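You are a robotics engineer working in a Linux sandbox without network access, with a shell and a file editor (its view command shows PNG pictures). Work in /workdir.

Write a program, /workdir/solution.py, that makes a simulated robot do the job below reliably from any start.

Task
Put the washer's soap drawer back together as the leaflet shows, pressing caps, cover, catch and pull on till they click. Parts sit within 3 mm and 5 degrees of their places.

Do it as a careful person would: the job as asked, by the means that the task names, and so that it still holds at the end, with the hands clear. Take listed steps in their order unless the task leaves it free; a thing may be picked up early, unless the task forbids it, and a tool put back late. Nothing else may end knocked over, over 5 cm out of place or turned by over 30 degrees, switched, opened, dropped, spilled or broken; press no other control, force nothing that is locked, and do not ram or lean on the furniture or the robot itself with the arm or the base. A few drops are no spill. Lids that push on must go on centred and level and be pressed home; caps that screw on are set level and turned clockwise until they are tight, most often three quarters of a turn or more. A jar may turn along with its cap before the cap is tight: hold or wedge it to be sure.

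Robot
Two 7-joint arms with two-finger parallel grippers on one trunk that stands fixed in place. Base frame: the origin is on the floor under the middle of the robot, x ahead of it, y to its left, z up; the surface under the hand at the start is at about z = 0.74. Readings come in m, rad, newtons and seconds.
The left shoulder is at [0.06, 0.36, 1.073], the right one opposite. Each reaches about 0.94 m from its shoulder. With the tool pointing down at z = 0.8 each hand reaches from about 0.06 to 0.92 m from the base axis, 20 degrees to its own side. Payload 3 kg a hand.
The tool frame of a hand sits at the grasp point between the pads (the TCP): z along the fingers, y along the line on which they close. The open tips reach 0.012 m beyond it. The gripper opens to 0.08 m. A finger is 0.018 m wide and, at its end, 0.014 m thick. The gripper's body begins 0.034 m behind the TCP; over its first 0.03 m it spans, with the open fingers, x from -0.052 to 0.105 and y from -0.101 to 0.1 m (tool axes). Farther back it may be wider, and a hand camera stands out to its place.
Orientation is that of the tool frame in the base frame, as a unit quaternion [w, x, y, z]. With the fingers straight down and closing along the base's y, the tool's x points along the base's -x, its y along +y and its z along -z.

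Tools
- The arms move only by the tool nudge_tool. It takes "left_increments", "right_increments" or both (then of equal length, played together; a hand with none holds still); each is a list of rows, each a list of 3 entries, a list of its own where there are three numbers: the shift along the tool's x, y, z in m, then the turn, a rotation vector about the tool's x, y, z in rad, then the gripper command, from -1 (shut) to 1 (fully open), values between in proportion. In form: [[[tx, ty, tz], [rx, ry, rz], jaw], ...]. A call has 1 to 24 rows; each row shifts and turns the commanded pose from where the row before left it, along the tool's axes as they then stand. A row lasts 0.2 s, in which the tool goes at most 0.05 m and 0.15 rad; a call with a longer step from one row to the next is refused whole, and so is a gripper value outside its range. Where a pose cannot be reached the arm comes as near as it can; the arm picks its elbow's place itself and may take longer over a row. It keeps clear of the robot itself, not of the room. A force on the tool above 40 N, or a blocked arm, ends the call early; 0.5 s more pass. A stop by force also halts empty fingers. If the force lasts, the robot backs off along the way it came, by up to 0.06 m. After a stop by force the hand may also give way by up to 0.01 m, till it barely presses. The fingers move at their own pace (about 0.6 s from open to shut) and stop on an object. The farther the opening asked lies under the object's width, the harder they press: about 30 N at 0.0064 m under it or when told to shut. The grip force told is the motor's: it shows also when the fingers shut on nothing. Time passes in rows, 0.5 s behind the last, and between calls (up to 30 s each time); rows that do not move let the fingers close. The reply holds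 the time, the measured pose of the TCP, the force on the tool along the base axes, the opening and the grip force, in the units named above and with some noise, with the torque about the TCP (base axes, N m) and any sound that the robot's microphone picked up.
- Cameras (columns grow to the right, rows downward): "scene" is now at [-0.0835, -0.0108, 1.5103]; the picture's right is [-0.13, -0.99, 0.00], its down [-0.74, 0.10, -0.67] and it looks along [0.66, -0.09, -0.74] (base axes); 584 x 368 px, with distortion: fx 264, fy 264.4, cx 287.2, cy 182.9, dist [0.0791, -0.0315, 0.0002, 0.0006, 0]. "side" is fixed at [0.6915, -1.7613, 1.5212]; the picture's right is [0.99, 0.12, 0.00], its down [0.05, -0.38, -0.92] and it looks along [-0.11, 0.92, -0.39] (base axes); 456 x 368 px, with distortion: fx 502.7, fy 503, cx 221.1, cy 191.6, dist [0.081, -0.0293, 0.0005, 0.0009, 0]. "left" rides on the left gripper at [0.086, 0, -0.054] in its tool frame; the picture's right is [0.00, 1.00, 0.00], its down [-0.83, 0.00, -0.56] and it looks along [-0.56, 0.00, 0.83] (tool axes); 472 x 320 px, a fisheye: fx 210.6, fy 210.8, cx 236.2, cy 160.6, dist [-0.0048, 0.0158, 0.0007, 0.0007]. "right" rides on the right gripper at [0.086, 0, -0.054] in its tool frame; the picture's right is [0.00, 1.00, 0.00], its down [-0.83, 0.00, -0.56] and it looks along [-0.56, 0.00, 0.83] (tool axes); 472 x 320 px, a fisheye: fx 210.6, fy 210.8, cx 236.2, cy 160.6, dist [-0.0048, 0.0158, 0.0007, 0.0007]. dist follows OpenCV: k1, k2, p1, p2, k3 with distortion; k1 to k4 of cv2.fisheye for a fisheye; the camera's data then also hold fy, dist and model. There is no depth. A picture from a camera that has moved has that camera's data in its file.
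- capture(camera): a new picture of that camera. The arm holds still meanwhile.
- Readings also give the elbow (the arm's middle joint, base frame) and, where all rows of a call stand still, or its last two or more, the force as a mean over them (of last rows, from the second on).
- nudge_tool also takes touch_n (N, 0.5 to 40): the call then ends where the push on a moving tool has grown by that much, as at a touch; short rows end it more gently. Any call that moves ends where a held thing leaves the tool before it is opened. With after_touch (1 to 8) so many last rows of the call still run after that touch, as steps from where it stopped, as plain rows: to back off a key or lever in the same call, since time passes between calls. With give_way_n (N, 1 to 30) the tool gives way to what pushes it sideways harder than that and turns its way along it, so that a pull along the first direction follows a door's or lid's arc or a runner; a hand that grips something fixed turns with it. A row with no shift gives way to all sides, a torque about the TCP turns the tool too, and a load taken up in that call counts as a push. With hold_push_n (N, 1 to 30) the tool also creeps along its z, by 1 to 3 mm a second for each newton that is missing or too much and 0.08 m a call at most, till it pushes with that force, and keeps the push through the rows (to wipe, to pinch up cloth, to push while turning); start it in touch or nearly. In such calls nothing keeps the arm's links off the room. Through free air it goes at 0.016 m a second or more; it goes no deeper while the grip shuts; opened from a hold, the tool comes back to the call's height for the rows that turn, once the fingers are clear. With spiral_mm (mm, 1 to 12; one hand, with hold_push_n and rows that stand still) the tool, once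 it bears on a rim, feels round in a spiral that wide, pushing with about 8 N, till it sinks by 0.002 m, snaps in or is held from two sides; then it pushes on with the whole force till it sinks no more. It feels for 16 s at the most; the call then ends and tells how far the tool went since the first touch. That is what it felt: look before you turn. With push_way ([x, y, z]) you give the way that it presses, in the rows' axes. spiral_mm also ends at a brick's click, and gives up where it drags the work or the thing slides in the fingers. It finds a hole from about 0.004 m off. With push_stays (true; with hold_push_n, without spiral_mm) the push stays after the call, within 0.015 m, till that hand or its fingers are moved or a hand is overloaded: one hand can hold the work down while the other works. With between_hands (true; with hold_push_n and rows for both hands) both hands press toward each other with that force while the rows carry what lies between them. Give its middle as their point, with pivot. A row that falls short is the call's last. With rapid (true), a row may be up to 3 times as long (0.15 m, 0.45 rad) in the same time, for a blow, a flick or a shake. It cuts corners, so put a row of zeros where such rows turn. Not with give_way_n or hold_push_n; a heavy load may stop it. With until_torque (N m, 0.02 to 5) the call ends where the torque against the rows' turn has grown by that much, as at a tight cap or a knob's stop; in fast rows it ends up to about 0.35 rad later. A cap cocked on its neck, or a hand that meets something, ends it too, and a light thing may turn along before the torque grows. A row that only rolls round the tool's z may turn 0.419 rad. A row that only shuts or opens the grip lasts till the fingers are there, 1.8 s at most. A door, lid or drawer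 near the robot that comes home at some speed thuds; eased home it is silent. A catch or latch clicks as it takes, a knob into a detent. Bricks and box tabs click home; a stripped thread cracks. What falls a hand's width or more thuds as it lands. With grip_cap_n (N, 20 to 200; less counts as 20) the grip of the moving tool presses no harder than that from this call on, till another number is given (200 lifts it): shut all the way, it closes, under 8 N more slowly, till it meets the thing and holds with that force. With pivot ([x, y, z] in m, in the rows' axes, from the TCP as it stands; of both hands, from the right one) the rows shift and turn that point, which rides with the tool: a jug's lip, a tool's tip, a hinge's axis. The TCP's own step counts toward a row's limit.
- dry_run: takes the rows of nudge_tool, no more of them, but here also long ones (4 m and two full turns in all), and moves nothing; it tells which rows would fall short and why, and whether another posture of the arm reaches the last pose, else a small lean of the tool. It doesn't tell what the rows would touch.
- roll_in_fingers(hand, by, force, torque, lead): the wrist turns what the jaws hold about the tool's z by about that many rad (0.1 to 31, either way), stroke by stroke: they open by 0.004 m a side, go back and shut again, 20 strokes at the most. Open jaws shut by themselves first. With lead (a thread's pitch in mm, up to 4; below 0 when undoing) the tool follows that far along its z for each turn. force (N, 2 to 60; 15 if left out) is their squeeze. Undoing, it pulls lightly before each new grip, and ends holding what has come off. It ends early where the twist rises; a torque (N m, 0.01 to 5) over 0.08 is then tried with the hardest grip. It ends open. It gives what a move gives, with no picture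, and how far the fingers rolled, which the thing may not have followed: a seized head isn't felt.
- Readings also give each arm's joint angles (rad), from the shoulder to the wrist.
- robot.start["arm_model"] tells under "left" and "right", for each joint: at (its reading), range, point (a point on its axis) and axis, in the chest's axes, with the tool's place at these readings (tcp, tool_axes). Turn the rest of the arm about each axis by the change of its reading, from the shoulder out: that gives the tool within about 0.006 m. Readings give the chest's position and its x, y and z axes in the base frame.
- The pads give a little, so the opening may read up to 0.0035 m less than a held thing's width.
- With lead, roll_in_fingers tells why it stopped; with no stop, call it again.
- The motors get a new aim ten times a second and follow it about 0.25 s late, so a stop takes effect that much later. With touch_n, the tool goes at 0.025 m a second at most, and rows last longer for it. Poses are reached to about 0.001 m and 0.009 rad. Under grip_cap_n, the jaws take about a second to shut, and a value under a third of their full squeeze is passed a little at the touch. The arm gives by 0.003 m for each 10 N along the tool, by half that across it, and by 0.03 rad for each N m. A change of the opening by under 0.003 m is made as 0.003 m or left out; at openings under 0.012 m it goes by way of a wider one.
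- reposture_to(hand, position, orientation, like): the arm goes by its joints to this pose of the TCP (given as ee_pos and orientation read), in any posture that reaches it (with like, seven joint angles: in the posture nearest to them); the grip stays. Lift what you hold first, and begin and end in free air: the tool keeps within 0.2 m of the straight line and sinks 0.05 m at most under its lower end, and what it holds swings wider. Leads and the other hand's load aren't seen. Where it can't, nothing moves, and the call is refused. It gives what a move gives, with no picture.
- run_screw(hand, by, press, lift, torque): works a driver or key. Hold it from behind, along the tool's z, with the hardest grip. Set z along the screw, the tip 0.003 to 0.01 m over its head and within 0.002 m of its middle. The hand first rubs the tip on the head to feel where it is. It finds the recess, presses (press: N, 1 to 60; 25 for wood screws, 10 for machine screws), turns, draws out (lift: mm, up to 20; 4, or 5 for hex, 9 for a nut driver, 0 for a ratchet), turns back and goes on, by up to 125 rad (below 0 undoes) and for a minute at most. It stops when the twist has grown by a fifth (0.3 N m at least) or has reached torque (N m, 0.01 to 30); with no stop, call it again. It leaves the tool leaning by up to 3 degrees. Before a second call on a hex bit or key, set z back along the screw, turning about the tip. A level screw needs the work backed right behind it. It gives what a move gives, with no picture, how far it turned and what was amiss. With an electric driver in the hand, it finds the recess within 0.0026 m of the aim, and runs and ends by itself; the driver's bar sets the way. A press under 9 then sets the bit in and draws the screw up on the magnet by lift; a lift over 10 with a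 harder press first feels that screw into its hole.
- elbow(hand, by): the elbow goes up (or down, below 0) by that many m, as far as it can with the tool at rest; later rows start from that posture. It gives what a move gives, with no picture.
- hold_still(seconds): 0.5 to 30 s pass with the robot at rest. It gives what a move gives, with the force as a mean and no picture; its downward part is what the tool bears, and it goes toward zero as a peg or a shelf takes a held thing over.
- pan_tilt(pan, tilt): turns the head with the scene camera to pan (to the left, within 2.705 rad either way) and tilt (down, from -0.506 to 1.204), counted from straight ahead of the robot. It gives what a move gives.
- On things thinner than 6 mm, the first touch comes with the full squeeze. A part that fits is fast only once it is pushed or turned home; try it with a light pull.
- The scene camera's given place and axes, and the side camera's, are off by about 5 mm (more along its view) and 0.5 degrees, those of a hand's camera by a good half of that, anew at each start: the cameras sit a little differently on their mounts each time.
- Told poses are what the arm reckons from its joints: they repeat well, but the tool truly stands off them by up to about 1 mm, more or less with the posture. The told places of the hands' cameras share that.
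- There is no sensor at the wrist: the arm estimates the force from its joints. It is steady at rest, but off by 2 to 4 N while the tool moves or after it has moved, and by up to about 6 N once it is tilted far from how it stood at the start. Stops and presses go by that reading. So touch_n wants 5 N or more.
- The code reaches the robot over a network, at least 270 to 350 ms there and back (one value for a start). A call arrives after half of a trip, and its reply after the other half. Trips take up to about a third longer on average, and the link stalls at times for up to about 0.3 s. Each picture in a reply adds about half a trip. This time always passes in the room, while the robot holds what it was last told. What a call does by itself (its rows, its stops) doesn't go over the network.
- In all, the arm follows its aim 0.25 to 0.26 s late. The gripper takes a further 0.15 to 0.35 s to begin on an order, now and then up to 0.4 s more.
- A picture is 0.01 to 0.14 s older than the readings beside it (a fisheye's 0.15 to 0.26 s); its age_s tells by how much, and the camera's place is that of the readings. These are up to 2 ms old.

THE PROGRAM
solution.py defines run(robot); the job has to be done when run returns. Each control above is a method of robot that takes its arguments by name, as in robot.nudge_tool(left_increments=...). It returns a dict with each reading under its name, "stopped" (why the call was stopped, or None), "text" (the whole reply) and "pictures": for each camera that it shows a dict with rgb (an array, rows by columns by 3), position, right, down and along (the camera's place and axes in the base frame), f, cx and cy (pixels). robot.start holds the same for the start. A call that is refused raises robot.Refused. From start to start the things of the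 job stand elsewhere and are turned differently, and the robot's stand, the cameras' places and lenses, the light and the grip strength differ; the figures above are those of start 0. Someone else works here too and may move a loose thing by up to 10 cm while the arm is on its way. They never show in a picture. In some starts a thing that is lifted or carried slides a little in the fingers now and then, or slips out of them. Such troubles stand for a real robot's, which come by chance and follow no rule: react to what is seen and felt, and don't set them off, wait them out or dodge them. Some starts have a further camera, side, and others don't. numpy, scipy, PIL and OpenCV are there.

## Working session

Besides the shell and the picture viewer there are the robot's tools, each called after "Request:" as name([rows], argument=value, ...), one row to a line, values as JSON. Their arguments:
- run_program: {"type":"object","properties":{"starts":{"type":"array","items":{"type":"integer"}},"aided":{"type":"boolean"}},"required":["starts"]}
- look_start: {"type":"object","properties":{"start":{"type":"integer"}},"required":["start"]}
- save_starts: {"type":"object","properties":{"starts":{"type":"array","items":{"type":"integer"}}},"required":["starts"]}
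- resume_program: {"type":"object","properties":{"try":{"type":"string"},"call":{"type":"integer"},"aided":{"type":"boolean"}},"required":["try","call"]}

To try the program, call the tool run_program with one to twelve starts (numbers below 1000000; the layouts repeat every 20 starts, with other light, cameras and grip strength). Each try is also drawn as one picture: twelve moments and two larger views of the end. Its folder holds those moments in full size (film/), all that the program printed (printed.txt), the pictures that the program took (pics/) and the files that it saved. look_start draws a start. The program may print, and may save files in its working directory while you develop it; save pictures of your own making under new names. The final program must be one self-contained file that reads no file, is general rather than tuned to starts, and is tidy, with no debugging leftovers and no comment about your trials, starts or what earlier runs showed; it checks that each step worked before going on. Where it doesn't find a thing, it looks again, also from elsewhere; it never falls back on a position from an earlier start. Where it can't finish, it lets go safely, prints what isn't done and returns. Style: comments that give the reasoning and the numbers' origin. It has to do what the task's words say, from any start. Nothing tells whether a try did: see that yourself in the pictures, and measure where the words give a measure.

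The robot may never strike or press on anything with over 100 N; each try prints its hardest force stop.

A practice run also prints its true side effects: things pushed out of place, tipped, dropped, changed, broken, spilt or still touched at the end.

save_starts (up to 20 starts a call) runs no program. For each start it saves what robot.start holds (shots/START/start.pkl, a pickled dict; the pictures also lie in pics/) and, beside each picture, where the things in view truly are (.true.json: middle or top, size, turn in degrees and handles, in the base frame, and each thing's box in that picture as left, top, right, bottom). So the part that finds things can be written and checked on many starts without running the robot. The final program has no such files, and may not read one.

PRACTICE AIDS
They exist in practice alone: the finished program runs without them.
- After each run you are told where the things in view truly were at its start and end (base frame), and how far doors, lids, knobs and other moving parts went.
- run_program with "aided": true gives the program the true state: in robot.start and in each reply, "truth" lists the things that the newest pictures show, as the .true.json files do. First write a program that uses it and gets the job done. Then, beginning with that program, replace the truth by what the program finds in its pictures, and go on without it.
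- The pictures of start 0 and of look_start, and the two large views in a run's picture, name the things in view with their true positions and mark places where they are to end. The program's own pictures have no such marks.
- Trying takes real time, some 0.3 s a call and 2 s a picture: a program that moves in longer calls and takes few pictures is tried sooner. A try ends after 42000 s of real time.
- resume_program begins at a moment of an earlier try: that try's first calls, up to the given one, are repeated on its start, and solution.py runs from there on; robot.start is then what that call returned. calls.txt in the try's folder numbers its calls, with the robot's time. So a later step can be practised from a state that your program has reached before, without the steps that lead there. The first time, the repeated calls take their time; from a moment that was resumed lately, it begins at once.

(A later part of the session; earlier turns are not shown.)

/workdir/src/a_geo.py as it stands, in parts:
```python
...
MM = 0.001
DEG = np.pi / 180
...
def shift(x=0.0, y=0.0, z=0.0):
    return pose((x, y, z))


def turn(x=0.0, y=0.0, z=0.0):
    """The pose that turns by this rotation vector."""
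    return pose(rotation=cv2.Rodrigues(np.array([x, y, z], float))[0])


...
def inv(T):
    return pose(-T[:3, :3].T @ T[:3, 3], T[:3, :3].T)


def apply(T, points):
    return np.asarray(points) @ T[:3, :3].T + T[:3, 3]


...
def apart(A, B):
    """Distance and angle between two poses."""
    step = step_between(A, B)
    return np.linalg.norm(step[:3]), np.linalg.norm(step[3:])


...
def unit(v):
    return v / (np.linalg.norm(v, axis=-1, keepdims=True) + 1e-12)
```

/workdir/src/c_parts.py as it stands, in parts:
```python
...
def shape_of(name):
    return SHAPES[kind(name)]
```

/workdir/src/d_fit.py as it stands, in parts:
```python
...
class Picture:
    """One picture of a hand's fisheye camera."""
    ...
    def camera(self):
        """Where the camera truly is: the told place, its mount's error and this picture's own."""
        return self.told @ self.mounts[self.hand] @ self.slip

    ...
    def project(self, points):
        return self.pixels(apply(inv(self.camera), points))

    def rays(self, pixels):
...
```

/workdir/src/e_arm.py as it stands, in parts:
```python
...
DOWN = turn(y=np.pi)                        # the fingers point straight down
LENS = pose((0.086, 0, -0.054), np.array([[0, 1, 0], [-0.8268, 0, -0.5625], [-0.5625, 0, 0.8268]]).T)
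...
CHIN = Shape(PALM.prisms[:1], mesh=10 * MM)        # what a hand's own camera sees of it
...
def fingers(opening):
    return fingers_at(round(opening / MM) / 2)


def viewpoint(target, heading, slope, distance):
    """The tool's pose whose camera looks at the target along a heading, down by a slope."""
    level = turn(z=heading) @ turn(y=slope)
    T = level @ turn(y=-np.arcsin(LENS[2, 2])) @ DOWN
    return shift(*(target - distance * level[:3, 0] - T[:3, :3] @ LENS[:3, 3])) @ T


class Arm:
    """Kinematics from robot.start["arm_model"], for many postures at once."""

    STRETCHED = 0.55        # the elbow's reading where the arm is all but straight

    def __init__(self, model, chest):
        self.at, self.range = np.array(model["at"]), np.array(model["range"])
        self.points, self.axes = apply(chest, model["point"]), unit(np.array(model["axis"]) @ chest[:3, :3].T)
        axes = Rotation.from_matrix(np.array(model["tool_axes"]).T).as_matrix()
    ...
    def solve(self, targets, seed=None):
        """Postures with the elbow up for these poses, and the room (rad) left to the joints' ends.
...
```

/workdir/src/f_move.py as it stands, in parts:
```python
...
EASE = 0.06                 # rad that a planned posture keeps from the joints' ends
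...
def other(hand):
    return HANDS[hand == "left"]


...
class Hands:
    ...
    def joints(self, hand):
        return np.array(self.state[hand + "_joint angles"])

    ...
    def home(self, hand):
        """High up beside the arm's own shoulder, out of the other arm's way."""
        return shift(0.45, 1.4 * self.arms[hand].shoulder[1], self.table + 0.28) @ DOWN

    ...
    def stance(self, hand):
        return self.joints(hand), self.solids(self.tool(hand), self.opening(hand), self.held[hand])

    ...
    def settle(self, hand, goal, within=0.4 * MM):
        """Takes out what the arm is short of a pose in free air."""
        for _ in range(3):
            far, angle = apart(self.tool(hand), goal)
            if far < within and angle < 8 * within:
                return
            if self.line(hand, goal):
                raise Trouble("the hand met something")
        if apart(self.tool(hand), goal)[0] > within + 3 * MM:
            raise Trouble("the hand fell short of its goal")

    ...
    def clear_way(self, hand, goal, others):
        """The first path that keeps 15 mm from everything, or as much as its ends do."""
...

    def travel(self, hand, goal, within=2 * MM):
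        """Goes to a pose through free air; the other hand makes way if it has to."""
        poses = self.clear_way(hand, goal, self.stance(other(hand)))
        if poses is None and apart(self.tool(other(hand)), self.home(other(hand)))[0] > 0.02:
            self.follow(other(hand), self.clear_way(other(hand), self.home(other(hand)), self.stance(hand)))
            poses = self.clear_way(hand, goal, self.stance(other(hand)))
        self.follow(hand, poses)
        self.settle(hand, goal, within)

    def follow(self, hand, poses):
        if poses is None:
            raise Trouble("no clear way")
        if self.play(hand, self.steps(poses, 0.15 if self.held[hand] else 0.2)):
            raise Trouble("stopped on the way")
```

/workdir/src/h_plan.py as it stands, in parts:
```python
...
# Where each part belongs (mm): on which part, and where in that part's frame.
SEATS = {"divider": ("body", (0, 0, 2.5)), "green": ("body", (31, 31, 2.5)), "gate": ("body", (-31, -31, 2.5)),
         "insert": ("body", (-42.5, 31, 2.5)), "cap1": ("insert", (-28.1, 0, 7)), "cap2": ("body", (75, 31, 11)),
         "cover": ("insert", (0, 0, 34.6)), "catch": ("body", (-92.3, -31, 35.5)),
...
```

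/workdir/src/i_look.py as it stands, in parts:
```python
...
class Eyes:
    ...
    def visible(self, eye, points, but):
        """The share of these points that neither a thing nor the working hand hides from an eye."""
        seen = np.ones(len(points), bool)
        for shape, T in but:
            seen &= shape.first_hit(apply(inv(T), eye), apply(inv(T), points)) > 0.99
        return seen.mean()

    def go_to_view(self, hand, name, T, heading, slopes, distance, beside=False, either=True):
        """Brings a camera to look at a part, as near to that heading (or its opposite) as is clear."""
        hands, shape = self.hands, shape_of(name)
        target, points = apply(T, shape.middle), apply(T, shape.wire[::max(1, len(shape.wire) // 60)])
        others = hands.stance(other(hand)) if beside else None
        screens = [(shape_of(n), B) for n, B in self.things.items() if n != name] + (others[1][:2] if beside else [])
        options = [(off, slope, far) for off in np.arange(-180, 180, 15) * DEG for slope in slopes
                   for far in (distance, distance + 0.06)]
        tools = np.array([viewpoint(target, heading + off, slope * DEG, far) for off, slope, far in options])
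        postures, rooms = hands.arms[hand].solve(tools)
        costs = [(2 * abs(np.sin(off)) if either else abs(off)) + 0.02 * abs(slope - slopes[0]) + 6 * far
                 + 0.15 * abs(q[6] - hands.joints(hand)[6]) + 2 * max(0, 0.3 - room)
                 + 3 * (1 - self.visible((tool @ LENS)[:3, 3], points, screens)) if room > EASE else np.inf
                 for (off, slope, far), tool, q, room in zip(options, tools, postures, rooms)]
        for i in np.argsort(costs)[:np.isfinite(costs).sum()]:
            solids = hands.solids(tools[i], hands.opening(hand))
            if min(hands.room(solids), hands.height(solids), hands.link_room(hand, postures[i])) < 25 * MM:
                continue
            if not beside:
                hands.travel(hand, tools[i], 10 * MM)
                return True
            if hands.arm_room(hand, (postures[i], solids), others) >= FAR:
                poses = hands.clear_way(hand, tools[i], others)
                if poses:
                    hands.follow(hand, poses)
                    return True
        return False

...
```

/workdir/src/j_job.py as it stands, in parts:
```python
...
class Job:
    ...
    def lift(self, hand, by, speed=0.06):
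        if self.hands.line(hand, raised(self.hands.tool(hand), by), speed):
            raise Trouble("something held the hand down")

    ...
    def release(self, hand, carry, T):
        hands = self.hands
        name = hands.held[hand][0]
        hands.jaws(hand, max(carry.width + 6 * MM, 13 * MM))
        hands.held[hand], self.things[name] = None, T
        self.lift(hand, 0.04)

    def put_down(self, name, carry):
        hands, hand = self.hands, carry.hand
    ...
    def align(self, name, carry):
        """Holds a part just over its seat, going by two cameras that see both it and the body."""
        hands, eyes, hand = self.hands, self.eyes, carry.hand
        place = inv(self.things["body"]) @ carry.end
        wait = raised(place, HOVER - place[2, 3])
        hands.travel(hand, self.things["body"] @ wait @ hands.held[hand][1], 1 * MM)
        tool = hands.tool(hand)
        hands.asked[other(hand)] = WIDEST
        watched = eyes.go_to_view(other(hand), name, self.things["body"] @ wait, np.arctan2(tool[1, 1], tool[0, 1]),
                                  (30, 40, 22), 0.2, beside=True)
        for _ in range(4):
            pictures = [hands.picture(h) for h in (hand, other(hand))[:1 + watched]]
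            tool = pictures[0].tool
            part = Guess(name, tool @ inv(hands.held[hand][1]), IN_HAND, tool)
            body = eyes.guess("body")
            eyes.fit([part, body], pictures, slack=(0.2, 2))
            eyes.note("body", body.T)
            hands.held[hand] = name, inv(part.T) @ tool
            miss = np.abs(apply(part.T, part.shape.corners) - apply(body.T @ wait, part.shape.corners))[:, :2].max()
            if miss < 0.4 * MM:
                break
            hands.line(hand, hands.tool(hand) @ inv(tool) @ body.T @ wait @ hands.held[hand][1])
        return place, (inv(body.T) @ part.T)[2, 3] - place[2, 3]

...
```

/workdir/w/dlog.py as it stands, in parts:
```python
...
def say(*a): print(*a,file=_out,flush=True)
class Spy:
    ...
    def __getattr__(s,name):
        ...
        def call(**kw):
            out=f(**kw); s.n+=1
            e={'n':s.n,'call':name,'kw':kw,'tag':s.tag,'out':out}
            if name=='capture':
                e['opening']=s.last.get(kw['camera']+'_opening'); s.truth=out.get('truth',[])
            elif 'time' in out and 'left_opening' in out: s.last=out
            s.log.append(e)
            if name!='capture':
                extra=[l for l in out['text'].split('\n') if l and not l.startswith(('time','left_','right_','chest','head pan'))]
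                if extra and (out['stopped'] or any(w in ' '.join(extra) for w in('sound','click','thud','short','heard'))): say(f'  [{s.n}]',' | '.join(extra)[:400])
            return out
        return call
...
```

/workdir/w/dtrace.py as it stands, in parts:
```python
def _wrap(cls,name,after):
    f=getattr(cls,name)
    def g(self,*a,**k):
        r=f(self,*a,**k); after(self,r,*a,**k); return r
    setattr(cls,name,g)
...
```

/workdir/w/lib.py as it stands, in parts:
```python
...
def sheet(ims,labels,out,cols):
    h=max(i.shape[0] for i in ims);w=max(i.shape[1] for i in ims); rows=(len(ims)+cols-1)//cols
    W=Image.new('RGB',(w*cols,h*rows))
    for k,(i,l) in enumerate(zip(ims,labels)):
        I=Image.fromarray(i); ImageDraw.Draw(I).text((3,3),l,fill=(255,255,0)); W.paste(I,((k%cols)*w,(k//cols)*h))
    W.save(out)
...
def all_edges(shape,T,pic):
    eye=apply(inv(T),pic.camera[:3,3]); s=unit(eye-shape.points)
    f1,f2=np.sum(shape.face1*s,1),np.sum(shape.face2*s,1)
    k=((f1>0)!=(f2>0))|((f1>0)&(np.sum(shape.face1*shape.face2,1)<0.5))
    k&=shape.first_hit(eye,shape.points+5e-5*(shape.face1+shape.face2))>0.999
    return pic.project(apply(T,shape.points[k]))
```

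View /workdir/runs/010_start19/film.png

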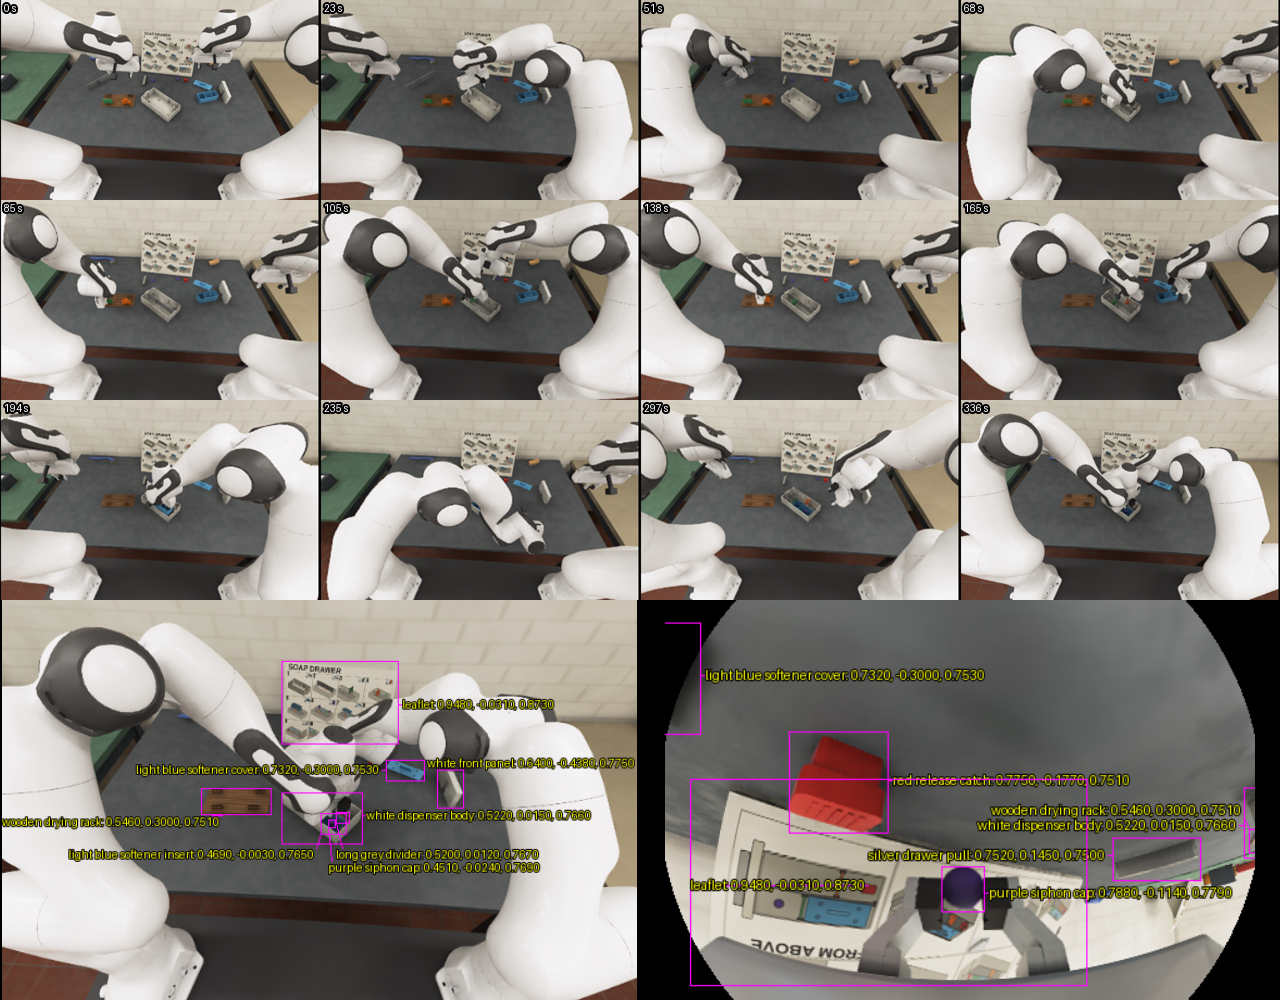

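```bash
cd /workdir; cut -c1-150 runs/010_start19/out.txt | grep -v "joints allow" | sed -n '/green: left/,/insert: right/p'; cat > w/fits.py <<'E'
"""python3 w/fits.py RUN n1 n2 ...: overlay of the fits made after these calls"""
exec(open('/workdir/w/lib.py').read())
def load(run):
    D=pickle.load(open(f'/workdir/runs/{run}/log.pkl','rb')); L=D['log']
    fits=L[-1].get('fits',[]); calls={e['n']:e for e in L if 'n' in e}
    return D,calls,fits
def picture(calls,n,mounts):
    e=calls[n]; h=e['kw']['camera']; p=Picture(e['out']['pictures'][h],h,mounts); p.n=n
    p.hands=[(CHIN,p.tool),(fingers(e['opening']),p.tool)]
    return p
def tile(p,items,c,half,size=460,dots=True):
    d=np.linalg.norm(c-p.camera[:3,3]); z=unit(c-p.camera[:3,3]); x=unit(-p.camera[:3,0]-z*(-p.camera[:3,0]@z)); y=np.cross(z,x)
    g=(np.arange(size)-size/2+.5)*2*half/size
    im=cv2.remap(p.rgb,p.project(c+g[None,:,None]*x+g[:,None,None]*y).astype(np.float32),None,cv2.INTER_CUBIC)
    lo,hi=np.percentile(im,[0.5,99.8]); im=np.clip((im-lo)/(hi-lo+1)*255,0,255).astype(np.uint8)
    for k,(n,T) in enumerate(items if dots else []):
        px=all_edges(shape_of(n),T,p)
        if not len(px): continue
        r=p.rays(px); r=r[r@z>0.1]; Q=p.camera[:3,3]+r*(d/(r@z))[:,None]-c
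        for u in np.c_[Q@x,Q@y]*size/(2*half)+size/2-.5:
            if abs(u).max()<2000: cv2.circle(im,(int(u[0]*16),int(u[1]*16)),10,[(255,0,255),(255,255,0),(0,255,255)][k%3],-1,cv2.LINE_AA,4)
    return im
if __name__=='__main__':
    D,calls,fits=load(sys.argv[1]); ims=[];lab=[]
    for a in sys.argv[2:]:
        n,_,half=a.partition(':')
        f=[f for f in fits if f['n']==int(n)][-1]
        for pn,h,cam,tool in f['pics']:
            p=picture(calls,pn,f['mounts']); p.slip=inv(p.camera)@cam
            name,_,T,_=f['guesses'][0]; sh=shape_of(name)
            ims.append(tile(p,[(g[0],g[2]) for g in f['guesses']],apply(T,sh.middle),float(half or 0)*MM or 0.03+0.6*np.max(sh.hi-sh.lo))); lab.append(f'{n} pic{pn} {h}')
    sheet(ims,lab,'w/m.png',4)
E
python3 w/fits.py 010_start19 84 93 113 160
```

```text
[37] green: left pitch 0>-1 final True open 28 t=67
  [39] fit green moved [-0.1   0.1   1.24 -0.15 -1.16 -0.34] sup [0.91] [191]
  [41] fit green moved [-0.43 -0.01  0.84 -0.36 -0.05 -0.69] sup [0.9  0.71] [192 155]
  [42] jaws 28 -> 0.0281 0.0 [ 0.4 -1.1  1.2]
  [44] lower 31.5 touch 6 -> False at [259.19 227.67  42.97] F [-0.8 -0.1  1.2] open 0.0281
  [48] jaws 0 -> 0.0034 26.7 [-0.4  0.5  0. ]
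  [54] fit green moved [ 0.38  1.29  0.24  1.21  0.14 -0.17] sup [0.76 0.72] [201  92]
  [54] fit body moved [ 0.55 -0.08 -0.1   0.72 -0.01  0.38] sup [0.8  0.79] [1150 1091]
  [57] fit green moved [ 0.07  0.23 -0.07  0.29 -0.    0.03] sup [0.77 0.75] [195  90]
  [57] fit body moved [-0.08  0.01  0.34  0.07  0.05  0.01] sup [0.79 0.78] [1162 1081]
  [60] fit green moved [ 0.   -0.42 -0.2  -0.28  0.08  0.06] sup [0.77 0.78] [194  91]
  [60] fit body moved [ 0.23  0.1  -0.45 -0.02 -0.1   0.06] sup [0.82 0.79] [1157 1081]
  [63] fit green moved [ 0.   -0.15 -0.06 -0.34 -0.02 -0.08] sup [0.77 0.76] [194  91]
  [63] fit body moved [ 0.38 -0.05  0.17  0.01 -0.01  0.02] sup [0.8  0.79] [1168 1084]
  [65] lower 61.3 touch 8 -> True at [31.36 29.42  4.17] F [-0.9  0.   2.9] open 0.0034
  [66] jaws 13 -> 0.0133 0.1 [-1.  -0.6  1.3]
[67] gate: left pitch 0>0 final True open 28 t=117
  [69] fit gate moved [-0.89  0.94  1.18  0.71 -0.18  0.12] sup [0.84] [191]
  [71] fit gate moved [-0.08  0.85  0.98  0.53 -0.35 -0.75] sup [0.82 0.72] [192 149]
  [72] jaws 28 -> 0.0274 0.1 [-0.1 -0.4  0.3]
  [74] lower 31.5 touch 6 -> False at [172.01 146.49  48.2 ] F [-0.2  0.8  0.9] open 0.0274
  [78] jaws 0 -> 0.0036 27.1 [-0.7  1.1  1.1]
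  [84] fit gate moved [ 0.35 -1.11 -1.23 -0.96  0.31 -0.13] sup [0.84 0.85] [215  89]
  [84] fit body moved [ 0.48 -0.41 -0.28  0.09  0.02 -0.29] sup [0.81 0.72] [887 946]
  [87] fit gate moved [ 0.08 -0.07  0.11 -0.58 -0.02 -0.02] sup [0.84 0.84] [214  96]
  [87] fit body moved [ 0.18  0.34  0.29 -0.05 -0.01  0.07] sup [0.78 0.7 ] [890 949]
  [90] fit gate moved [-0.01  0.19 -0.08  0.5   0.08  0.06] sup [0.84 0.87] [215  95]
  [90] fit body moved [ 0.09 -0.22 -0.02 -0.05  0.05 -0.07] sup [0.78 0.71] [895 950]
  [93] fit gate moved [-0.   -0.06 -0.1   0.31  0.03  0.01] sup [0.84 0.86] [212  89]
  [93] fit body moved [-0.21  0.25 -0.2   0.08 -0.02  0.02] sup [0.79 0.71] [896 949]
  [95] lower 60.1 touch 8 -> True at [-30.36 -34.19   3.72] F [-0.2  1.2  1.7] open 0.0036
  [96] jaws 13 -> 0.0137 0.0 [-0.1  1.1  1.1]
[97] insert: right pitch 0>0 final True open 27 t=175
```

View /workdir/w/m.png

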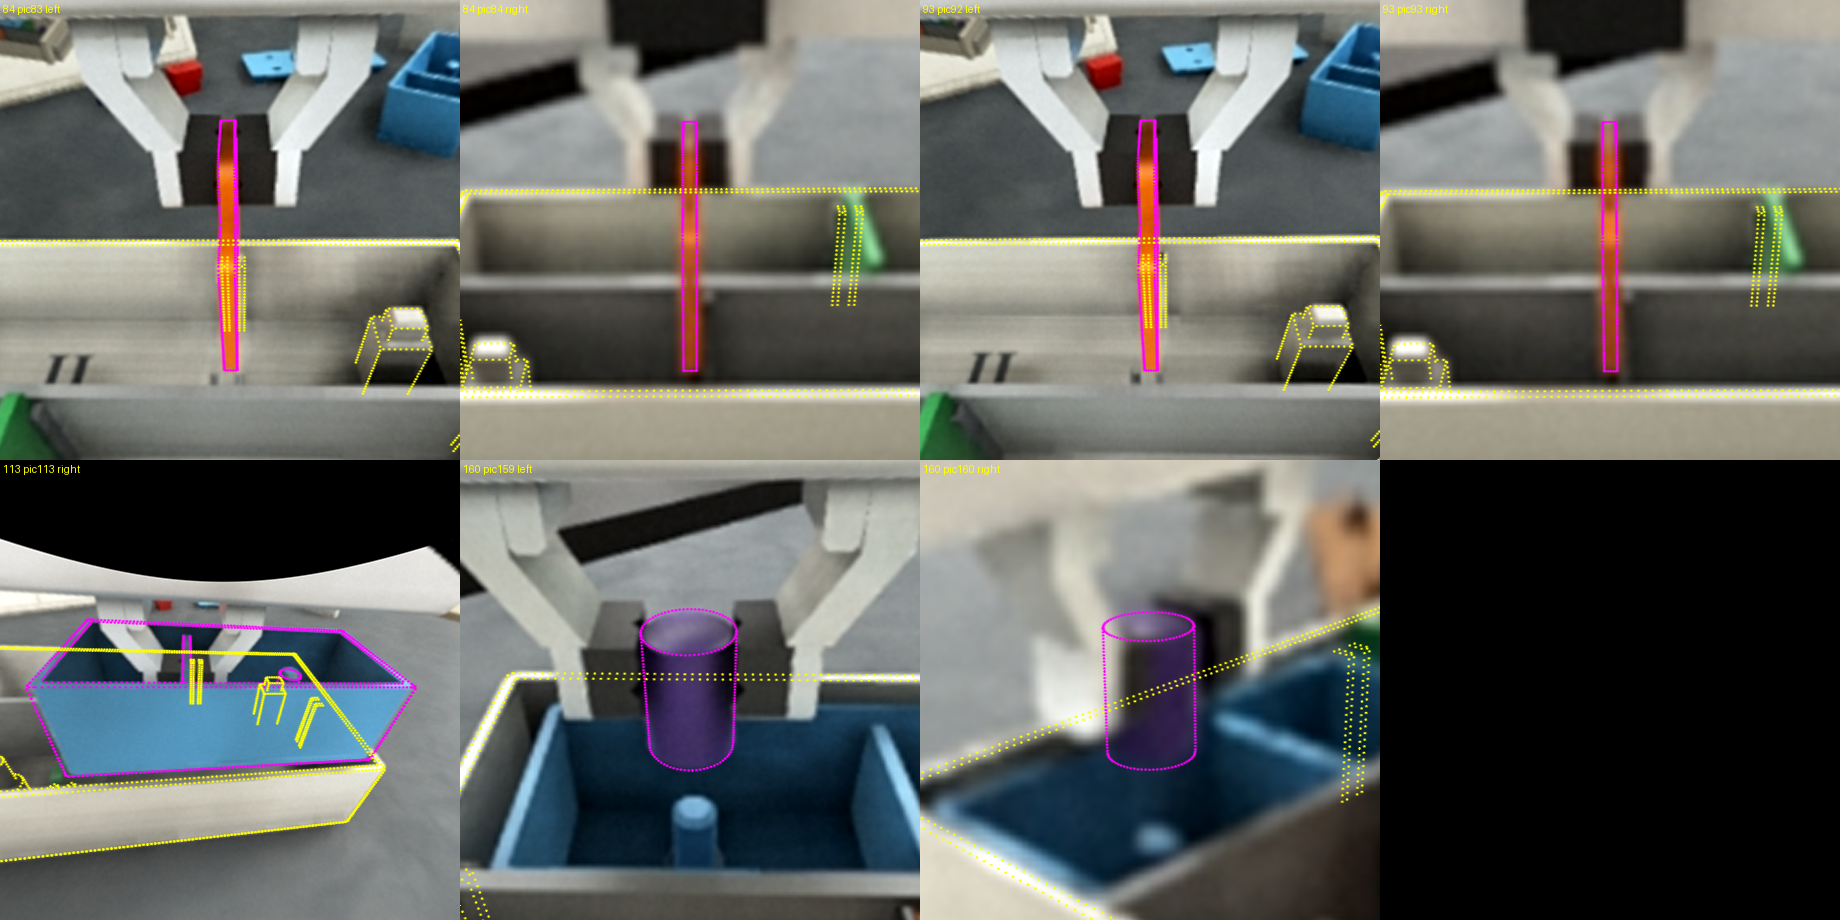

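```bash
cd /workdir; python3 - <<'E'
s=open('src/f_move.py').read()
s=s.replace("shift(0.45, 1.4 * self.arms[hand].shoulder[1], self.table + 0.28)","shift(0.42, 1.6 * self.arms[hand].shoulder[1], self.table + 0.28)")
a=s.index("    def travel(");b=s.index("    def follow(")
s=s[:a]+'''    def park(self, hand):
        if apart(self.tool(hand), self.home(hand))[0] > 0.02:
            self.follow(hand, self.clear_way(hand, self.home(hand), self.stance(other(hand))))

    def travel(self, hand, goal, within=2 * MM):
        """Goes to a pose through free air, after the other hand has made way."""
        self.park(other(hand))
        self.follow(hand, self.clear_way(hand, goal, self.stance(other(hand))))
        self.settle(hand, goal, within)

'''+s[b:]
open('src/f_move.py','w').write(s)
s=open('src/i_look.py').read()
a=s.index("        options = [(off");b=s.index("        for i in np.argsort")
s=s[:a]+'''        # The lens is wide: the part may be off to one side of the picture.
        options = [(off, slope, far, aside) for off in np.arange(-180, 180, 15) * DEG for slope in slopes
                   for far in distance + np.array([0, 0.05, 0.1]) for aside in ((0, 30, -30) if beside else (0,))]
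        tools = np.array([viewpoint(target, heading + off, slope * DEG, far, aside * DEG)
                          for off, slope, far, aside in options])
        postures, rooms = hands.arms[hand].solve(tools)
        costs = [(4 * np.sin(off) ** 2 if either else abs(off)) + 0.02 * abs(slope - slopes[0]) + 8 * far
                 + 0.01 * abs(aside) + 0.1 * abs(q[6] - hands.joints(hand)[6]) + 2 * max(0, 0.3 - room)
                 + 3 * (1 - self.visible((tool @ LENS)[:3, 3], points, screens)) if room > EASE else np.inf
                 for (off, slope, far, aside), tool, q, room in zip(options, tools, postures, rooms)]
'''+s[b:]
s=s.replace("                    hands.follow(hand, poses)\n","                    self.last_view = options[i]\n                    hands.follow(hand, poses)\n")
open('src/i_look.py','w').write(s)
s=open('src/e_arm.py').read()
a=s.index("def viewpoint");b=s.index("class Arm")
s=s[:a]+'''def viewpoint(target, heading, slope, distance, aside=0.0):
    """The tool's pose whose camera sees the target along a heading and down by a slope."""
    eye = target - distance * (turn(z=heading) @ turn(y=slope))[:3, 0]
    T = turn(z=heading + aside) @ turn(y=slope - np.arcsin(LENS[2, 2])) @ DOWN
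    return shift(*(eye - T[:3, :3] @ LENS[:3, 3])) @ T


'''+s[b:]
open('src/e_arm.py','w').write(s)
s=open('src/h_plan.py').read()
s=s.replace('0, 2.5)','0, 4)').replace('31, 2.5)','31, 4)').replace('(-28.1, 0, 7)','(-28.1, 0, 11.5)').replace('(75, 31, 11)','(75, 31, 15.5)')
open('src/h_plan.py','w').write(s)
s=open('src/j_job.py').read()
s=s.replace("        for _ in range(4):\n            pictures","        for _ in range(3):\n            pictures").replace("miss < 0.4 * MM","miss < 0.6 * MM")
s=s.replace("        self.lift(hand, 0.04)\n\n    def put_down","        self.lift(hand, 0.055)\n\n    def put_down")
open('src/j_job.py','w').write(s)
s=open('w/dtrace.py').read()
s+='''
def _after_view(self,r,hand,name,T,heading,slopes,distance,beside=False,either=True):
    if beside: say('  observer',r,np.array(self.last_view)*[57.3,1,1,1] if r else '')
_wrap(Eyes,'go_to_view',_after_view)
'''
open('w/dtrace.py','w').write(s)
s=open('w/dlog.py').read()
a=s.index("            if name!='capture':");b=s.index("            return out")
s=s[:a]+'''            if out.get('heard'): say(f'  [{s.n}] heard',out['heard'])
            if out.get('stopped') and 'as much as was asked' not in out['stopped']: say(f'  [{s.n}] STOP',out['stopped'][:200])
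            if 'short' in out['text']: say(f'  [{s.n}] SHORT',[l for l in out['text'].split('\\n') if 'short' in l])
'''+s[b:]
open('w/dlog.py','w').write(s)
E
python3 w/build.py dlog dtrace x_aided
```

```text
1250 lines
```

Request:
run_program(starts=[4,19,13,16], aided=true)

```text
start 4: the program ran to its end; ended at 60 s after 28 calls; force stops 0; side effects: none; picture: runs/011_start4/film.png
truly, at the start (base frame, m): white dispenser body middle [0.615, 0.001, 0.766], turned -26.0 degrees; long grey divider middle [0.68, 0.152, 0.763], turned -5.0 degrees; short green divider middle [0.627, 0.399, 0.772], turned 10.0 degrees; orange liquid gate middle [0.649, 0.281, 0.776], turned 10.0 degrees; light blue softener insert middle [0.674, -0.275, 0.761], turned -103.0 degrees; white front panel middle [0.696, -0.464, 0.775], turned 157.0 degrees; purple siphon cap middle [0.83, 0.225, 0.749], turned 30.0 degrees; purple siphon cap middle [0.789, 0.072, 0.749], turned 73.0 degrees; light blue softener cover middle [0.845, -0.277, 0.753], turned 159.0 degrees; red release catch middle [0.76, -0.191, 0.751], turned -169.0 degrees; silver drawer pull middle [0.549, -0.189, 0.75], turned -28.0 degrees; wooden drying rack middle [0.672, 0.346, 0.751], turned -80.0 degrees
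truly, at the end (base frame, m): white dispenser body middle [0.615, 0.001, 0.766], turned -26.0 degrees; long grey divider middle [0.67, 0.101, 0.747], turned -30.0 degrees; short green divider middle [0.627, 0.399, 0.772], turned 10.0 degrees; orange liquid gate middle [0.649, 0.281, 0.776], turned 10.0 degrees; light blue softener insert middle [0.674, -0.275, 0.761], turned -103.0 degrees; white front panel middle [0.696, -0.464, 0.775], turned 157.0 degrees; purple siphon cap middle [0.83, 0.225, 0.749], turned 30.0 degrees; purple siphon cap middle [0.841, 0.109, 0.749], turned -106.0 degrees; light blue softener cover middle [0.845, -0.277, 0.753], turned 159.0 degrees; red release catch middle [0.76, -0.191, 0.751], turned -169.0 degrees; silver drawer pull middle [0.549, -0.189, 0.75], turned -28.0 degrees; wooden drying rack middle [0.672, 0.346, 0.751], turned -80.0 degrees; leaflet middle [0.995, 0.018, 0.873], turned -86.0 degrees

start 19: the program ran to its end; ended at 677 s after 335 calls; force stops 0; side effects: none; picture: runs/011_start19/film.png
truly, at the start (base frame, m): white dispenser body middle [0.52, 0.016, 0.766], turned 50.0 degrees; long grey divider middle [0.723, 0.469, 0.763], turned -39.0 degrees; short green divider middle [0.508, 0.358, 0.772], turned 3.0 degrees; orange liquid gate middle [0.514, 0.238, 0.776], turned 3.0 degrees; light blue softener insert middle [0.602, -0.308, 0.761], turned 109.0 degrees; white front panel middle [0.64, -0.438, 0.775], turned -87.0 degrees; purple siphon cap middle [0.763, 0.084, 0.749], turned -117.0 degrees; purple siphon cap middle [0.787, -0.113, 0.749], turned 37.0 degrees; light blue softener cover middle [0.732, -0.3, 0.753], turned 61.0 degrees; red release catch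 middle [0.775, -0.177, 0.751], turned -95.0 degrees; silver drawer pull middle [0.752, 0.145, 0.75], turned 88.0 degrees; wooden drying rack middle [0.546, 0.3, 0.751], turned -87.0 degrees; leaflet middle [0.948, -0.031, 0.873], turned -97.0 degrees
truly, at the end (base frame, m): white dispenser body middle [0.522, 0.019, 0.766], turned 50.0 degrees; long grey divider middle [0.52, 0.015, 0.767], turned 50.0 degrees; short green divider middle [0.516, 0.058, 0.77], turned 51.0 degrees; orange liquid gate middle [0.524, -0.028, 0.774], turned 49.0 degrees; light blue softener insert middle [0.469, 0.002, 0.765], turned 51.0 degrees; white front panel middle [0.609, 0.122, 0.776], turned 50.0 degrees; purple siphon cap middle [0.543, 0.093, 0.77], turned -29.0 degrees; light blue softener cover middle [0.469, 0.002, 0.792], turned 50.0 degrees; red release catch middle [0.484, -0.076, 0.787], turned -130.0 degrees; silver drawer pull middle [0.615, 0.13, 0.773], turned 50.0 degrees; wooden drying rack middle [0.545, 0.3, 0.751], turned -87.0 degrees

start 13: the program ran to its end; ended at 565 s after 291 calls; force stops 0; side effects: none; picture: runs/011_start13/film.png
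truly, at the start (base frame, m): white dispenser body middle [0.52, -0.105, 0.766], turned -93.0 degrees; long grey divider middle [0.714, 0.292, 0.769], turned -93.0 degrees; short green divider middle [0.646, 0.355, 0.772], turned -3.0 degrees; orange liquid gate middle [0.641, 0.235, 0.776], turned -3.0 degrees; light blue softener insert middle [0.494, -0.336, 0.761], turned 104.0 degrees; white front panel middle [0.686, -0.551, 0.775], turned -152.0 degrees; purple siphon cap middle [0.517, 0.14, 0.749], turned 111.0 degrees; purple siphon cap middle [0.724, 0.143, 0.749], turned 110.0 degrees; light blue softener cover middle [0.649, -0.295, 0.753], turned 14.0 degrees; red release catch middle [0.666, -0.166, 0.751], turned 68.0 degrees; silver drawer pull middle [0.717, 0.041, 0.75], turned 117.0 degrees; wooden drying rack middle [0.679, 0.293, 0.751], turned -93.0 degrees
truly, at the end (base frame, m): white dispenser body middle [0.524, -0.106, 0.766], turned -94.0 degrees; long grey divider middle [0.524, -0.101, 0.767], turned -94.0 degrees; short green divider middle [0.553, -0.133, 0.77], turned -94.0 degrees; orange liquid gate middle [0.496, -0.07, 0.774], turned -93.0 degrees; light blue softener insert middle [0.558, -0.06, 0.765], turned -94.0 degrees; white front panel middle [0.686, -0.551, 0.775], turned -152.0 degrees; purple siphon cap middle [0.55, -0.179, 0.77], turned 165.0 degrees; light blue softener cover middle [0.557, -0.062, 0.798], turned 85.0 degrees; red release catch middle [0.499, -0.008, 0.787], turned 87.0 degrees; silver drawer pull middle [0.717, 0.041, 0.75], turned 117.0 degrees; leaflet middle [0.939, -0.031, 0.873], turned -86.0 degrees; wooden drying rack middle [0.679, 0.293, 0.751], turned -93.0 degrees

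start 16: the program ran to its end; ended at 56 s after 27 calls; force stops 0; side effects: none; picture: runs/011_start16/film.png
truly, at the start (base frame, m): white dispenser body middle [0.504, -0.137, 0.766], turned -126.0 degrees; long grey divider middle [0.757, 0.127, 0.769], turned -121.0 degrees; short green divider middle [0.728, 0.214, 0.772], turned -31.0 degrees; orange liquid gate middle [0.666, 0.111, 0.776], turned -31.0 degrees; light blue softener insert middle [0.487, -0.355, 0.761], turned 144.0 degrees; white front panel middle [0.772, -0.644, 0.775], turned 49.0 degrees; purple siphon cap middle [0.686, -0.091, 0.749], turned 32.0 degrees; purple siphon cap middle [0.69, -0.252, 0.749], turned 106.0 degrees; light blue softener cover middle [0.667, -0.433, 0.753], turned -121.0 degrees; red release catch middle [0.542, 0.105, 0.751], turned 177.0 degrees; silver drawer pull middle [0.746, -0.28, 0.75], turned -175.0 degrees; wooden drying rack middle [0.727, 0.145, 0.751], turned -121.0 degrees
truly, at the end (base frame, m): white dispenser body middle [0.504, -0.137, 0.766], turned -126.0 degrees; long grey divider middle [0.756, 0.127, 0.769], turned -121.0 degrees; short green divider middle [0.727, 0.215, 0.772], turned -31.0 degrees; orange liquid gate middle [0.666, 0.111, 0.776], turned -31.0 degrees; light blue softener insert middle [0.487, -0.355, 0.761], turned 144.0 degrees; white front panel middle [0.772, -0.644, 0.775], turned 49.0 degrees; purple siphon cap middle [0.686, -0.091, 0.749], turned 32.0 degrees; purple siphon cap middle [0.69, -0.252, 0.749], turned 106.0 degrees; light blue softener cover middle [0.667, -0.433, 0.753], turned -121.0 degrees; red release catch middle [0.542, 0.105, 0.751], turned 177.0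 degrees; silver drawer pull middle [0.746, -0.28, 0.75], turned -175.0 degrees; wooden drying rack middle [0.727, 0.145, 0.751], turned -121.0 degrees; dish brush middle [1.005, 0.35, 0.76], turned -100.0 degrees; leaflet middle [0.96, -0.248, 0.873], turned -88.0 degrees
```

```bash
cd /workdir; for s in 4 19 13 16; do echo == $s; grep -v " fit \|jaws \|touch 6 -> False" runs/011_start$s/out.txt | cut -c1-130 | grep -v "^    \|^  File" | sed -n '/cap2/,$p'; done
```

```text
== 4
== 19
[157] cap2: right pitch -30>55 final False open 42 t=319
  [174] lower 6.0 touch 5 -> True at [-254.05  -61.78    0.03] F [-2.   0.8 -1.9] open 0.0171
[176] cap2: left pitch 0>0 final True open 42 t=353
  observer True [15.  22.   0.3  0. ]
  [201] lower 47.0 touch 8 -> True at [75.75 31.05 32.81] F [-0.3  0.5  0.2] open 0.0173
  [202] lower 15.0 touch 25 -> False at [75.16 29.97 17.42] F [ 0.2 -0.6  0.8] open 0.0173
  [209] heard snap
  [209] lower 30.0 touch 28 -> False at [75.07 30.52 40.99] F [-6.3  3.5 23.2] open 0.0
[210] cover: right pitch 0>0 final True open 31 t=410
  observer True [165.01  30.     0.3    0.  ]
  [233] lower 24.7 touch 8 -> True at [-41.2   32.13  40.54] F [-2.2  0.3  1.4] open 0.0074
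  [234] heard snap
  [234] lower 15.0 touch 25 -> True at [-41.11  32.32  39.14] F [-1.2  0.8  1. ] open 0.0074
  [239] lower 30.0 touch 28 -> False at [-42.79  30.34  64.1 ] F [-5.6  2.8 24.8] open 0.0
[240] catch: right pitch 0>0 final True open 54 t=454
  observer True [-165.01   22.      0.3     0.  ]
  [261] lower 27.6 touch 8 -> True at [-91.08 -30.77  37.4 ] F [-2.6  0.   1.2] open 0.029
  [262] heard snap
  [262] lower 15.0 touch 25 -> True at [-91.64 -30.26  33.39] F [-2.9 -0.5  1.9] open 0.029
  [268] lower 30.0 touch 28 -> False at [-92.76 -30.55  57.92] F [-2.9  6.2 22.8] open 0.0
[269] panel: right pitch 0>0 final True open 44 t=495
  observer True [ 0.  30.   0.3  0. ]
  [296] lower 62.6 touch 8 -> True at [131.27   1.63   0.72] F [-2.5  1.1  1.8] open 0.0193
[298] pull: left pitch 0>0 final True open 41 t=543
  observer True [ 0.  22.   0.3  0. ]
  [327] heard snap
  [327] lower 30.0 touch 28 -> False at [152.41  -1.29  40.98] F [-4.1  2.1 19.4] open 0.0
done 617.567400932312
== 13
[170] cap2: left pitch 0>0 final False open 42 t=338
  [185] lower 6.0 touch 5 -> True at [-270.28  -59.28    7.64] F [ 1.5 -0.5  1.3] open 0.0172
[187] cap2: left pitch 45>-35 final False open 42 t=366
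  [200] lower 6.0 touch 5 -> True at [-257.3   -51.57    0.56] F [ 2.1 -0.4  0.7] open 0.0167
[202] cap2: left pitch 0>0 final True open 42 t=394
  observer True [15.  30.   0.3  0. ]
  [229] lower 47.2 touch 8 -> True at [74.71 31.33 16.1 ] F [2.1 0.2 2.7] open 0.0172
  [230] heard snap
  [230] lower 15.0 touch 25 -> False at [76.26 32.81 12.79] F [-2.3  5.6 21.9] open 0.0172
  [235] lower 30.0 touch 28 -> False at [76.16 32.11 41.5 ] F [-0.9  3.4 17.8] open 0.0
[236] cover: right pitch 0>0 final True open 31 t=450
  observer True [150.01  22.     0.3    0.  ]
  [260] lower 24.9 touch 8 -> True at [-41.96  30.55  45.35] F [-0.1  0.5  2.1] open 0.0075
  [261] lower 15.0 touch 25 -> True at [-43.13  31.03  45.03] F [-0.4 -0.9  4.6] open 0.0075
  [266] lower 30.0 touch 28 -> False at [-41.71  33.44  68.48] F [-3.8  4.3 26.8] open 0.0
[267] catch: right pitch 0>0 final True open 44 t=495
  observer True [15.  30.   0.3  0. ]
  [288] lower 27.9 touch 8 -> True at [-93.12 -32.42  36.55] F [-1.1 -0.4  4.4] open 0.0191
  [289] heard snap
  [289] lower 15.0 touch 25 -> True at [-93.55 -31.49  34.84] F [0.6 0.2 2.7] open 0.0191
Traceback (most recent call last):
<run_path>.Trouble: no clear way

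== 16
```

```bash
cd /workdir; for s in 4 16; do echo == $s; cut -c1-150 runs/011_start$s/out.txt | grep -v "^    " ; done; echo; grep -A14 "cover: right" runs/011_start13/out.txt | cut -c1-150;  tail -12 runs/011_start13/out.txt | grep File; python3 - <<'E'
import pickle
L=pickle.load(open('runs/011_start4/log.pkl','rb'))['log']
for e in L[-5:-1]:
    if e['call']=='nudge_tool': print(e['n'],len(list(e['kw'].values())[0]),e['out']['left_ee_pos'],e['out']['left_opening'],e['out']['text'].split('head pan')[1])
E
```

```text
== 4
  [7] fit body moved [ 0.03  0.68 -0.06  0.01 -0.    0.07] sup [0.81 0.77 0.81] [1169  921 1176]
mount [-2.18 -0.31  0.35 -0.44 -0.25  0.14] 0.7399394225475483
  [14] fit body moved [-1.03  0.67  2.04 -0.02 -0.    0.42] sup [0.8  0.8  0.82] [ 824  822 1161]
mount [-0.24 -0.41  3.31 -0.23  0.18 -0.09] 0.7419805855675068
[14] divider: left pitch 0>0 final True open 28 t=27
  [17] fit divider moved [-0.6   1.12  0.51 -0.11 -0.42  0.57] sup [0.68] [430]
  [19] fit divider moved [-0.29  0.45  0.11  0.01  0.19  0.04] sup [0.68 0.58] [432 273]
  [20] jaws 28 -> 0.0275 0.0 [ 0.9  1.9 -1.1]
  [22] lower 31.5 touch 6 -> False at [ -0.4  163.19  27.93] F [-0.1  0.9  2.3] open 0.0275
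  [26] jaws 0 -> 0.0035 24.8 [ 0.2 -1.2 -1.2]
  [28] STOP stopped in row 8 (left hand): the held thing left the tool; the commanded pose is now the measured one
Traceback (most recent call last):
  File "solution.py", line 1241, in run
  File "solution.py", line 1154, in step
  File "solution.py", line 1127, in insert
  File "solution.py", line 1106, in align
  File "solution.py", line 765, in travel
  File "solution.py", line 772, in follow
<run_path>.Trouble: stopped on the way

== 16
  [7] fit body moved [ 1.6  -0.87  0.4  -0.09 -0.07  0.36] sup [0.79 0.81 0.81] [ 895 1189  861]
mount [ 0.46 -1.62  0.44  0.27  0.23  0.08] 0.7403987889975561
  [14] fit body moved [-2.34  0.79  0.03 -0.39  0.02  0.21] sup [0.85 0.83 0.54] [1170  825 1146]
mount [ 1.19  4.11  1.26  0.12  0.27 -0.18] 0.7404251673981899
[14] divider: left pitch 0>0 final True open 28 t=26
  [17] fit divider moved [ 2.22 -0.46  0.82  0.67  0.26  0.62] sup [0.87] [311]
  [19] fit divider moved [ 2.14 -0.46  0.62  0.23 -0.1   0.21] sup [0.87 0.72] [306 267]
  [20] jaws 28 -> 0.0275 0.1 [ 0.8 -0.7  0.9]
  [22] lower 31.5 touch 6 -> False at [-354.38   52.73   36.36] F [ 1.5 -0.5  0.2] open 0.0275
  [26] jaws 0 -> 0.0033 41.2 [1.5 0.5 0.7]
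  [27] STOP stopped in row 3 (left hand): the held thing left the tool; the commanded pose is now the measured one
Traceback (most recent call last):
  File "solution.py", line 1241, in run
  File "solution.py", line 1152, in step
  File "solution.py", line 1082, in pick
  File "solution.py", line 1046, in lift
<run_path>.Trouble: something held the hand down


[236] cover: right pitch 0>0 final True open 31 t=450
  [239] fit cover moved [ 1.84 -0.77  0.61  0.39  0.05 -0.39] sup [0.86] [300]
  [241] fit cover moved [ 1.33 -0.08  1.01  0.47  0.01 -0.43] sup [0.86 0.87] [300 322]
  [242] jaws 31 -> 0.031 0.1 [ 0.5 -0.1  1.6]
  [243] lower 29.0 touch 6 -> False at [183.48 142.04  12.32] F [0.9 0.4 1.5] open 0.031
  [247] jaws 0 -> 0.0075 29.5 [0.1 0.  0.9]
  observer True [150.01  22.     0.3    0.  ]
  [252] fit cover moved [-1.55  0.32 -0.25 -1.7   0.14 -0.12] sup [0.75 0.66] [243 150]
  [252] fit body moved [-0.53  4.28  0.38  0.06  0.28 -0.81] sup [0.86 0.83] [358 798]
  [255] fit cover moved [-0.14  0.01  0.15 -0.54  0.07 -0.15] sup [0.75 0.75] [244 166]
  [255] fit body moved [-0.25  0.09  0.11  0.09  0.04 -0.06] sup [0.84 0.82] [306 859]
  [258] fit cover moved [-0.    0.03 -0.07 -0.12  0.04 -0.01] sup [0.72 0.73] [244 163]
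  [258] fit body moved [ 0.51 -0.14  0.33  0.08  0.05 -0.03] sup [0.85 0.82] [313 858]
  [260] lower 24.9 touch 8 -> True at [-41.96  30.55  45.35] F [-0.1  0.5  2.1] open 0.0075
  [261] lower 15.0 touch 25 -> True at [-43.13  31.03  45.03] F [-0.4 -0.9  4.6] open 0.0075
  File "solution.py", line 764, in travel
  File "solution.py", line 760, in park
  File "solution.py", line 770, in follow
25 1 [0.6802, 0.1523, 0.7812] 0.0275 , tilt: [-0.042, 0.803]
26 1 [0.6802, 0.1524, 0.7813] 0.0035 , tilt: [-0.042, 0.803]
27 3 [0.6803, 0.1525, 0.8116] 0.0035 , tilt: [-0.042, 0.803]
28 9 [0.6235, 0.0249, 0.8699] 0.0 , tilt: [-0.042, 0.803]
stopped in row 8 (left hand): the held thing left the tool; the commanded pose is now the measured one
```

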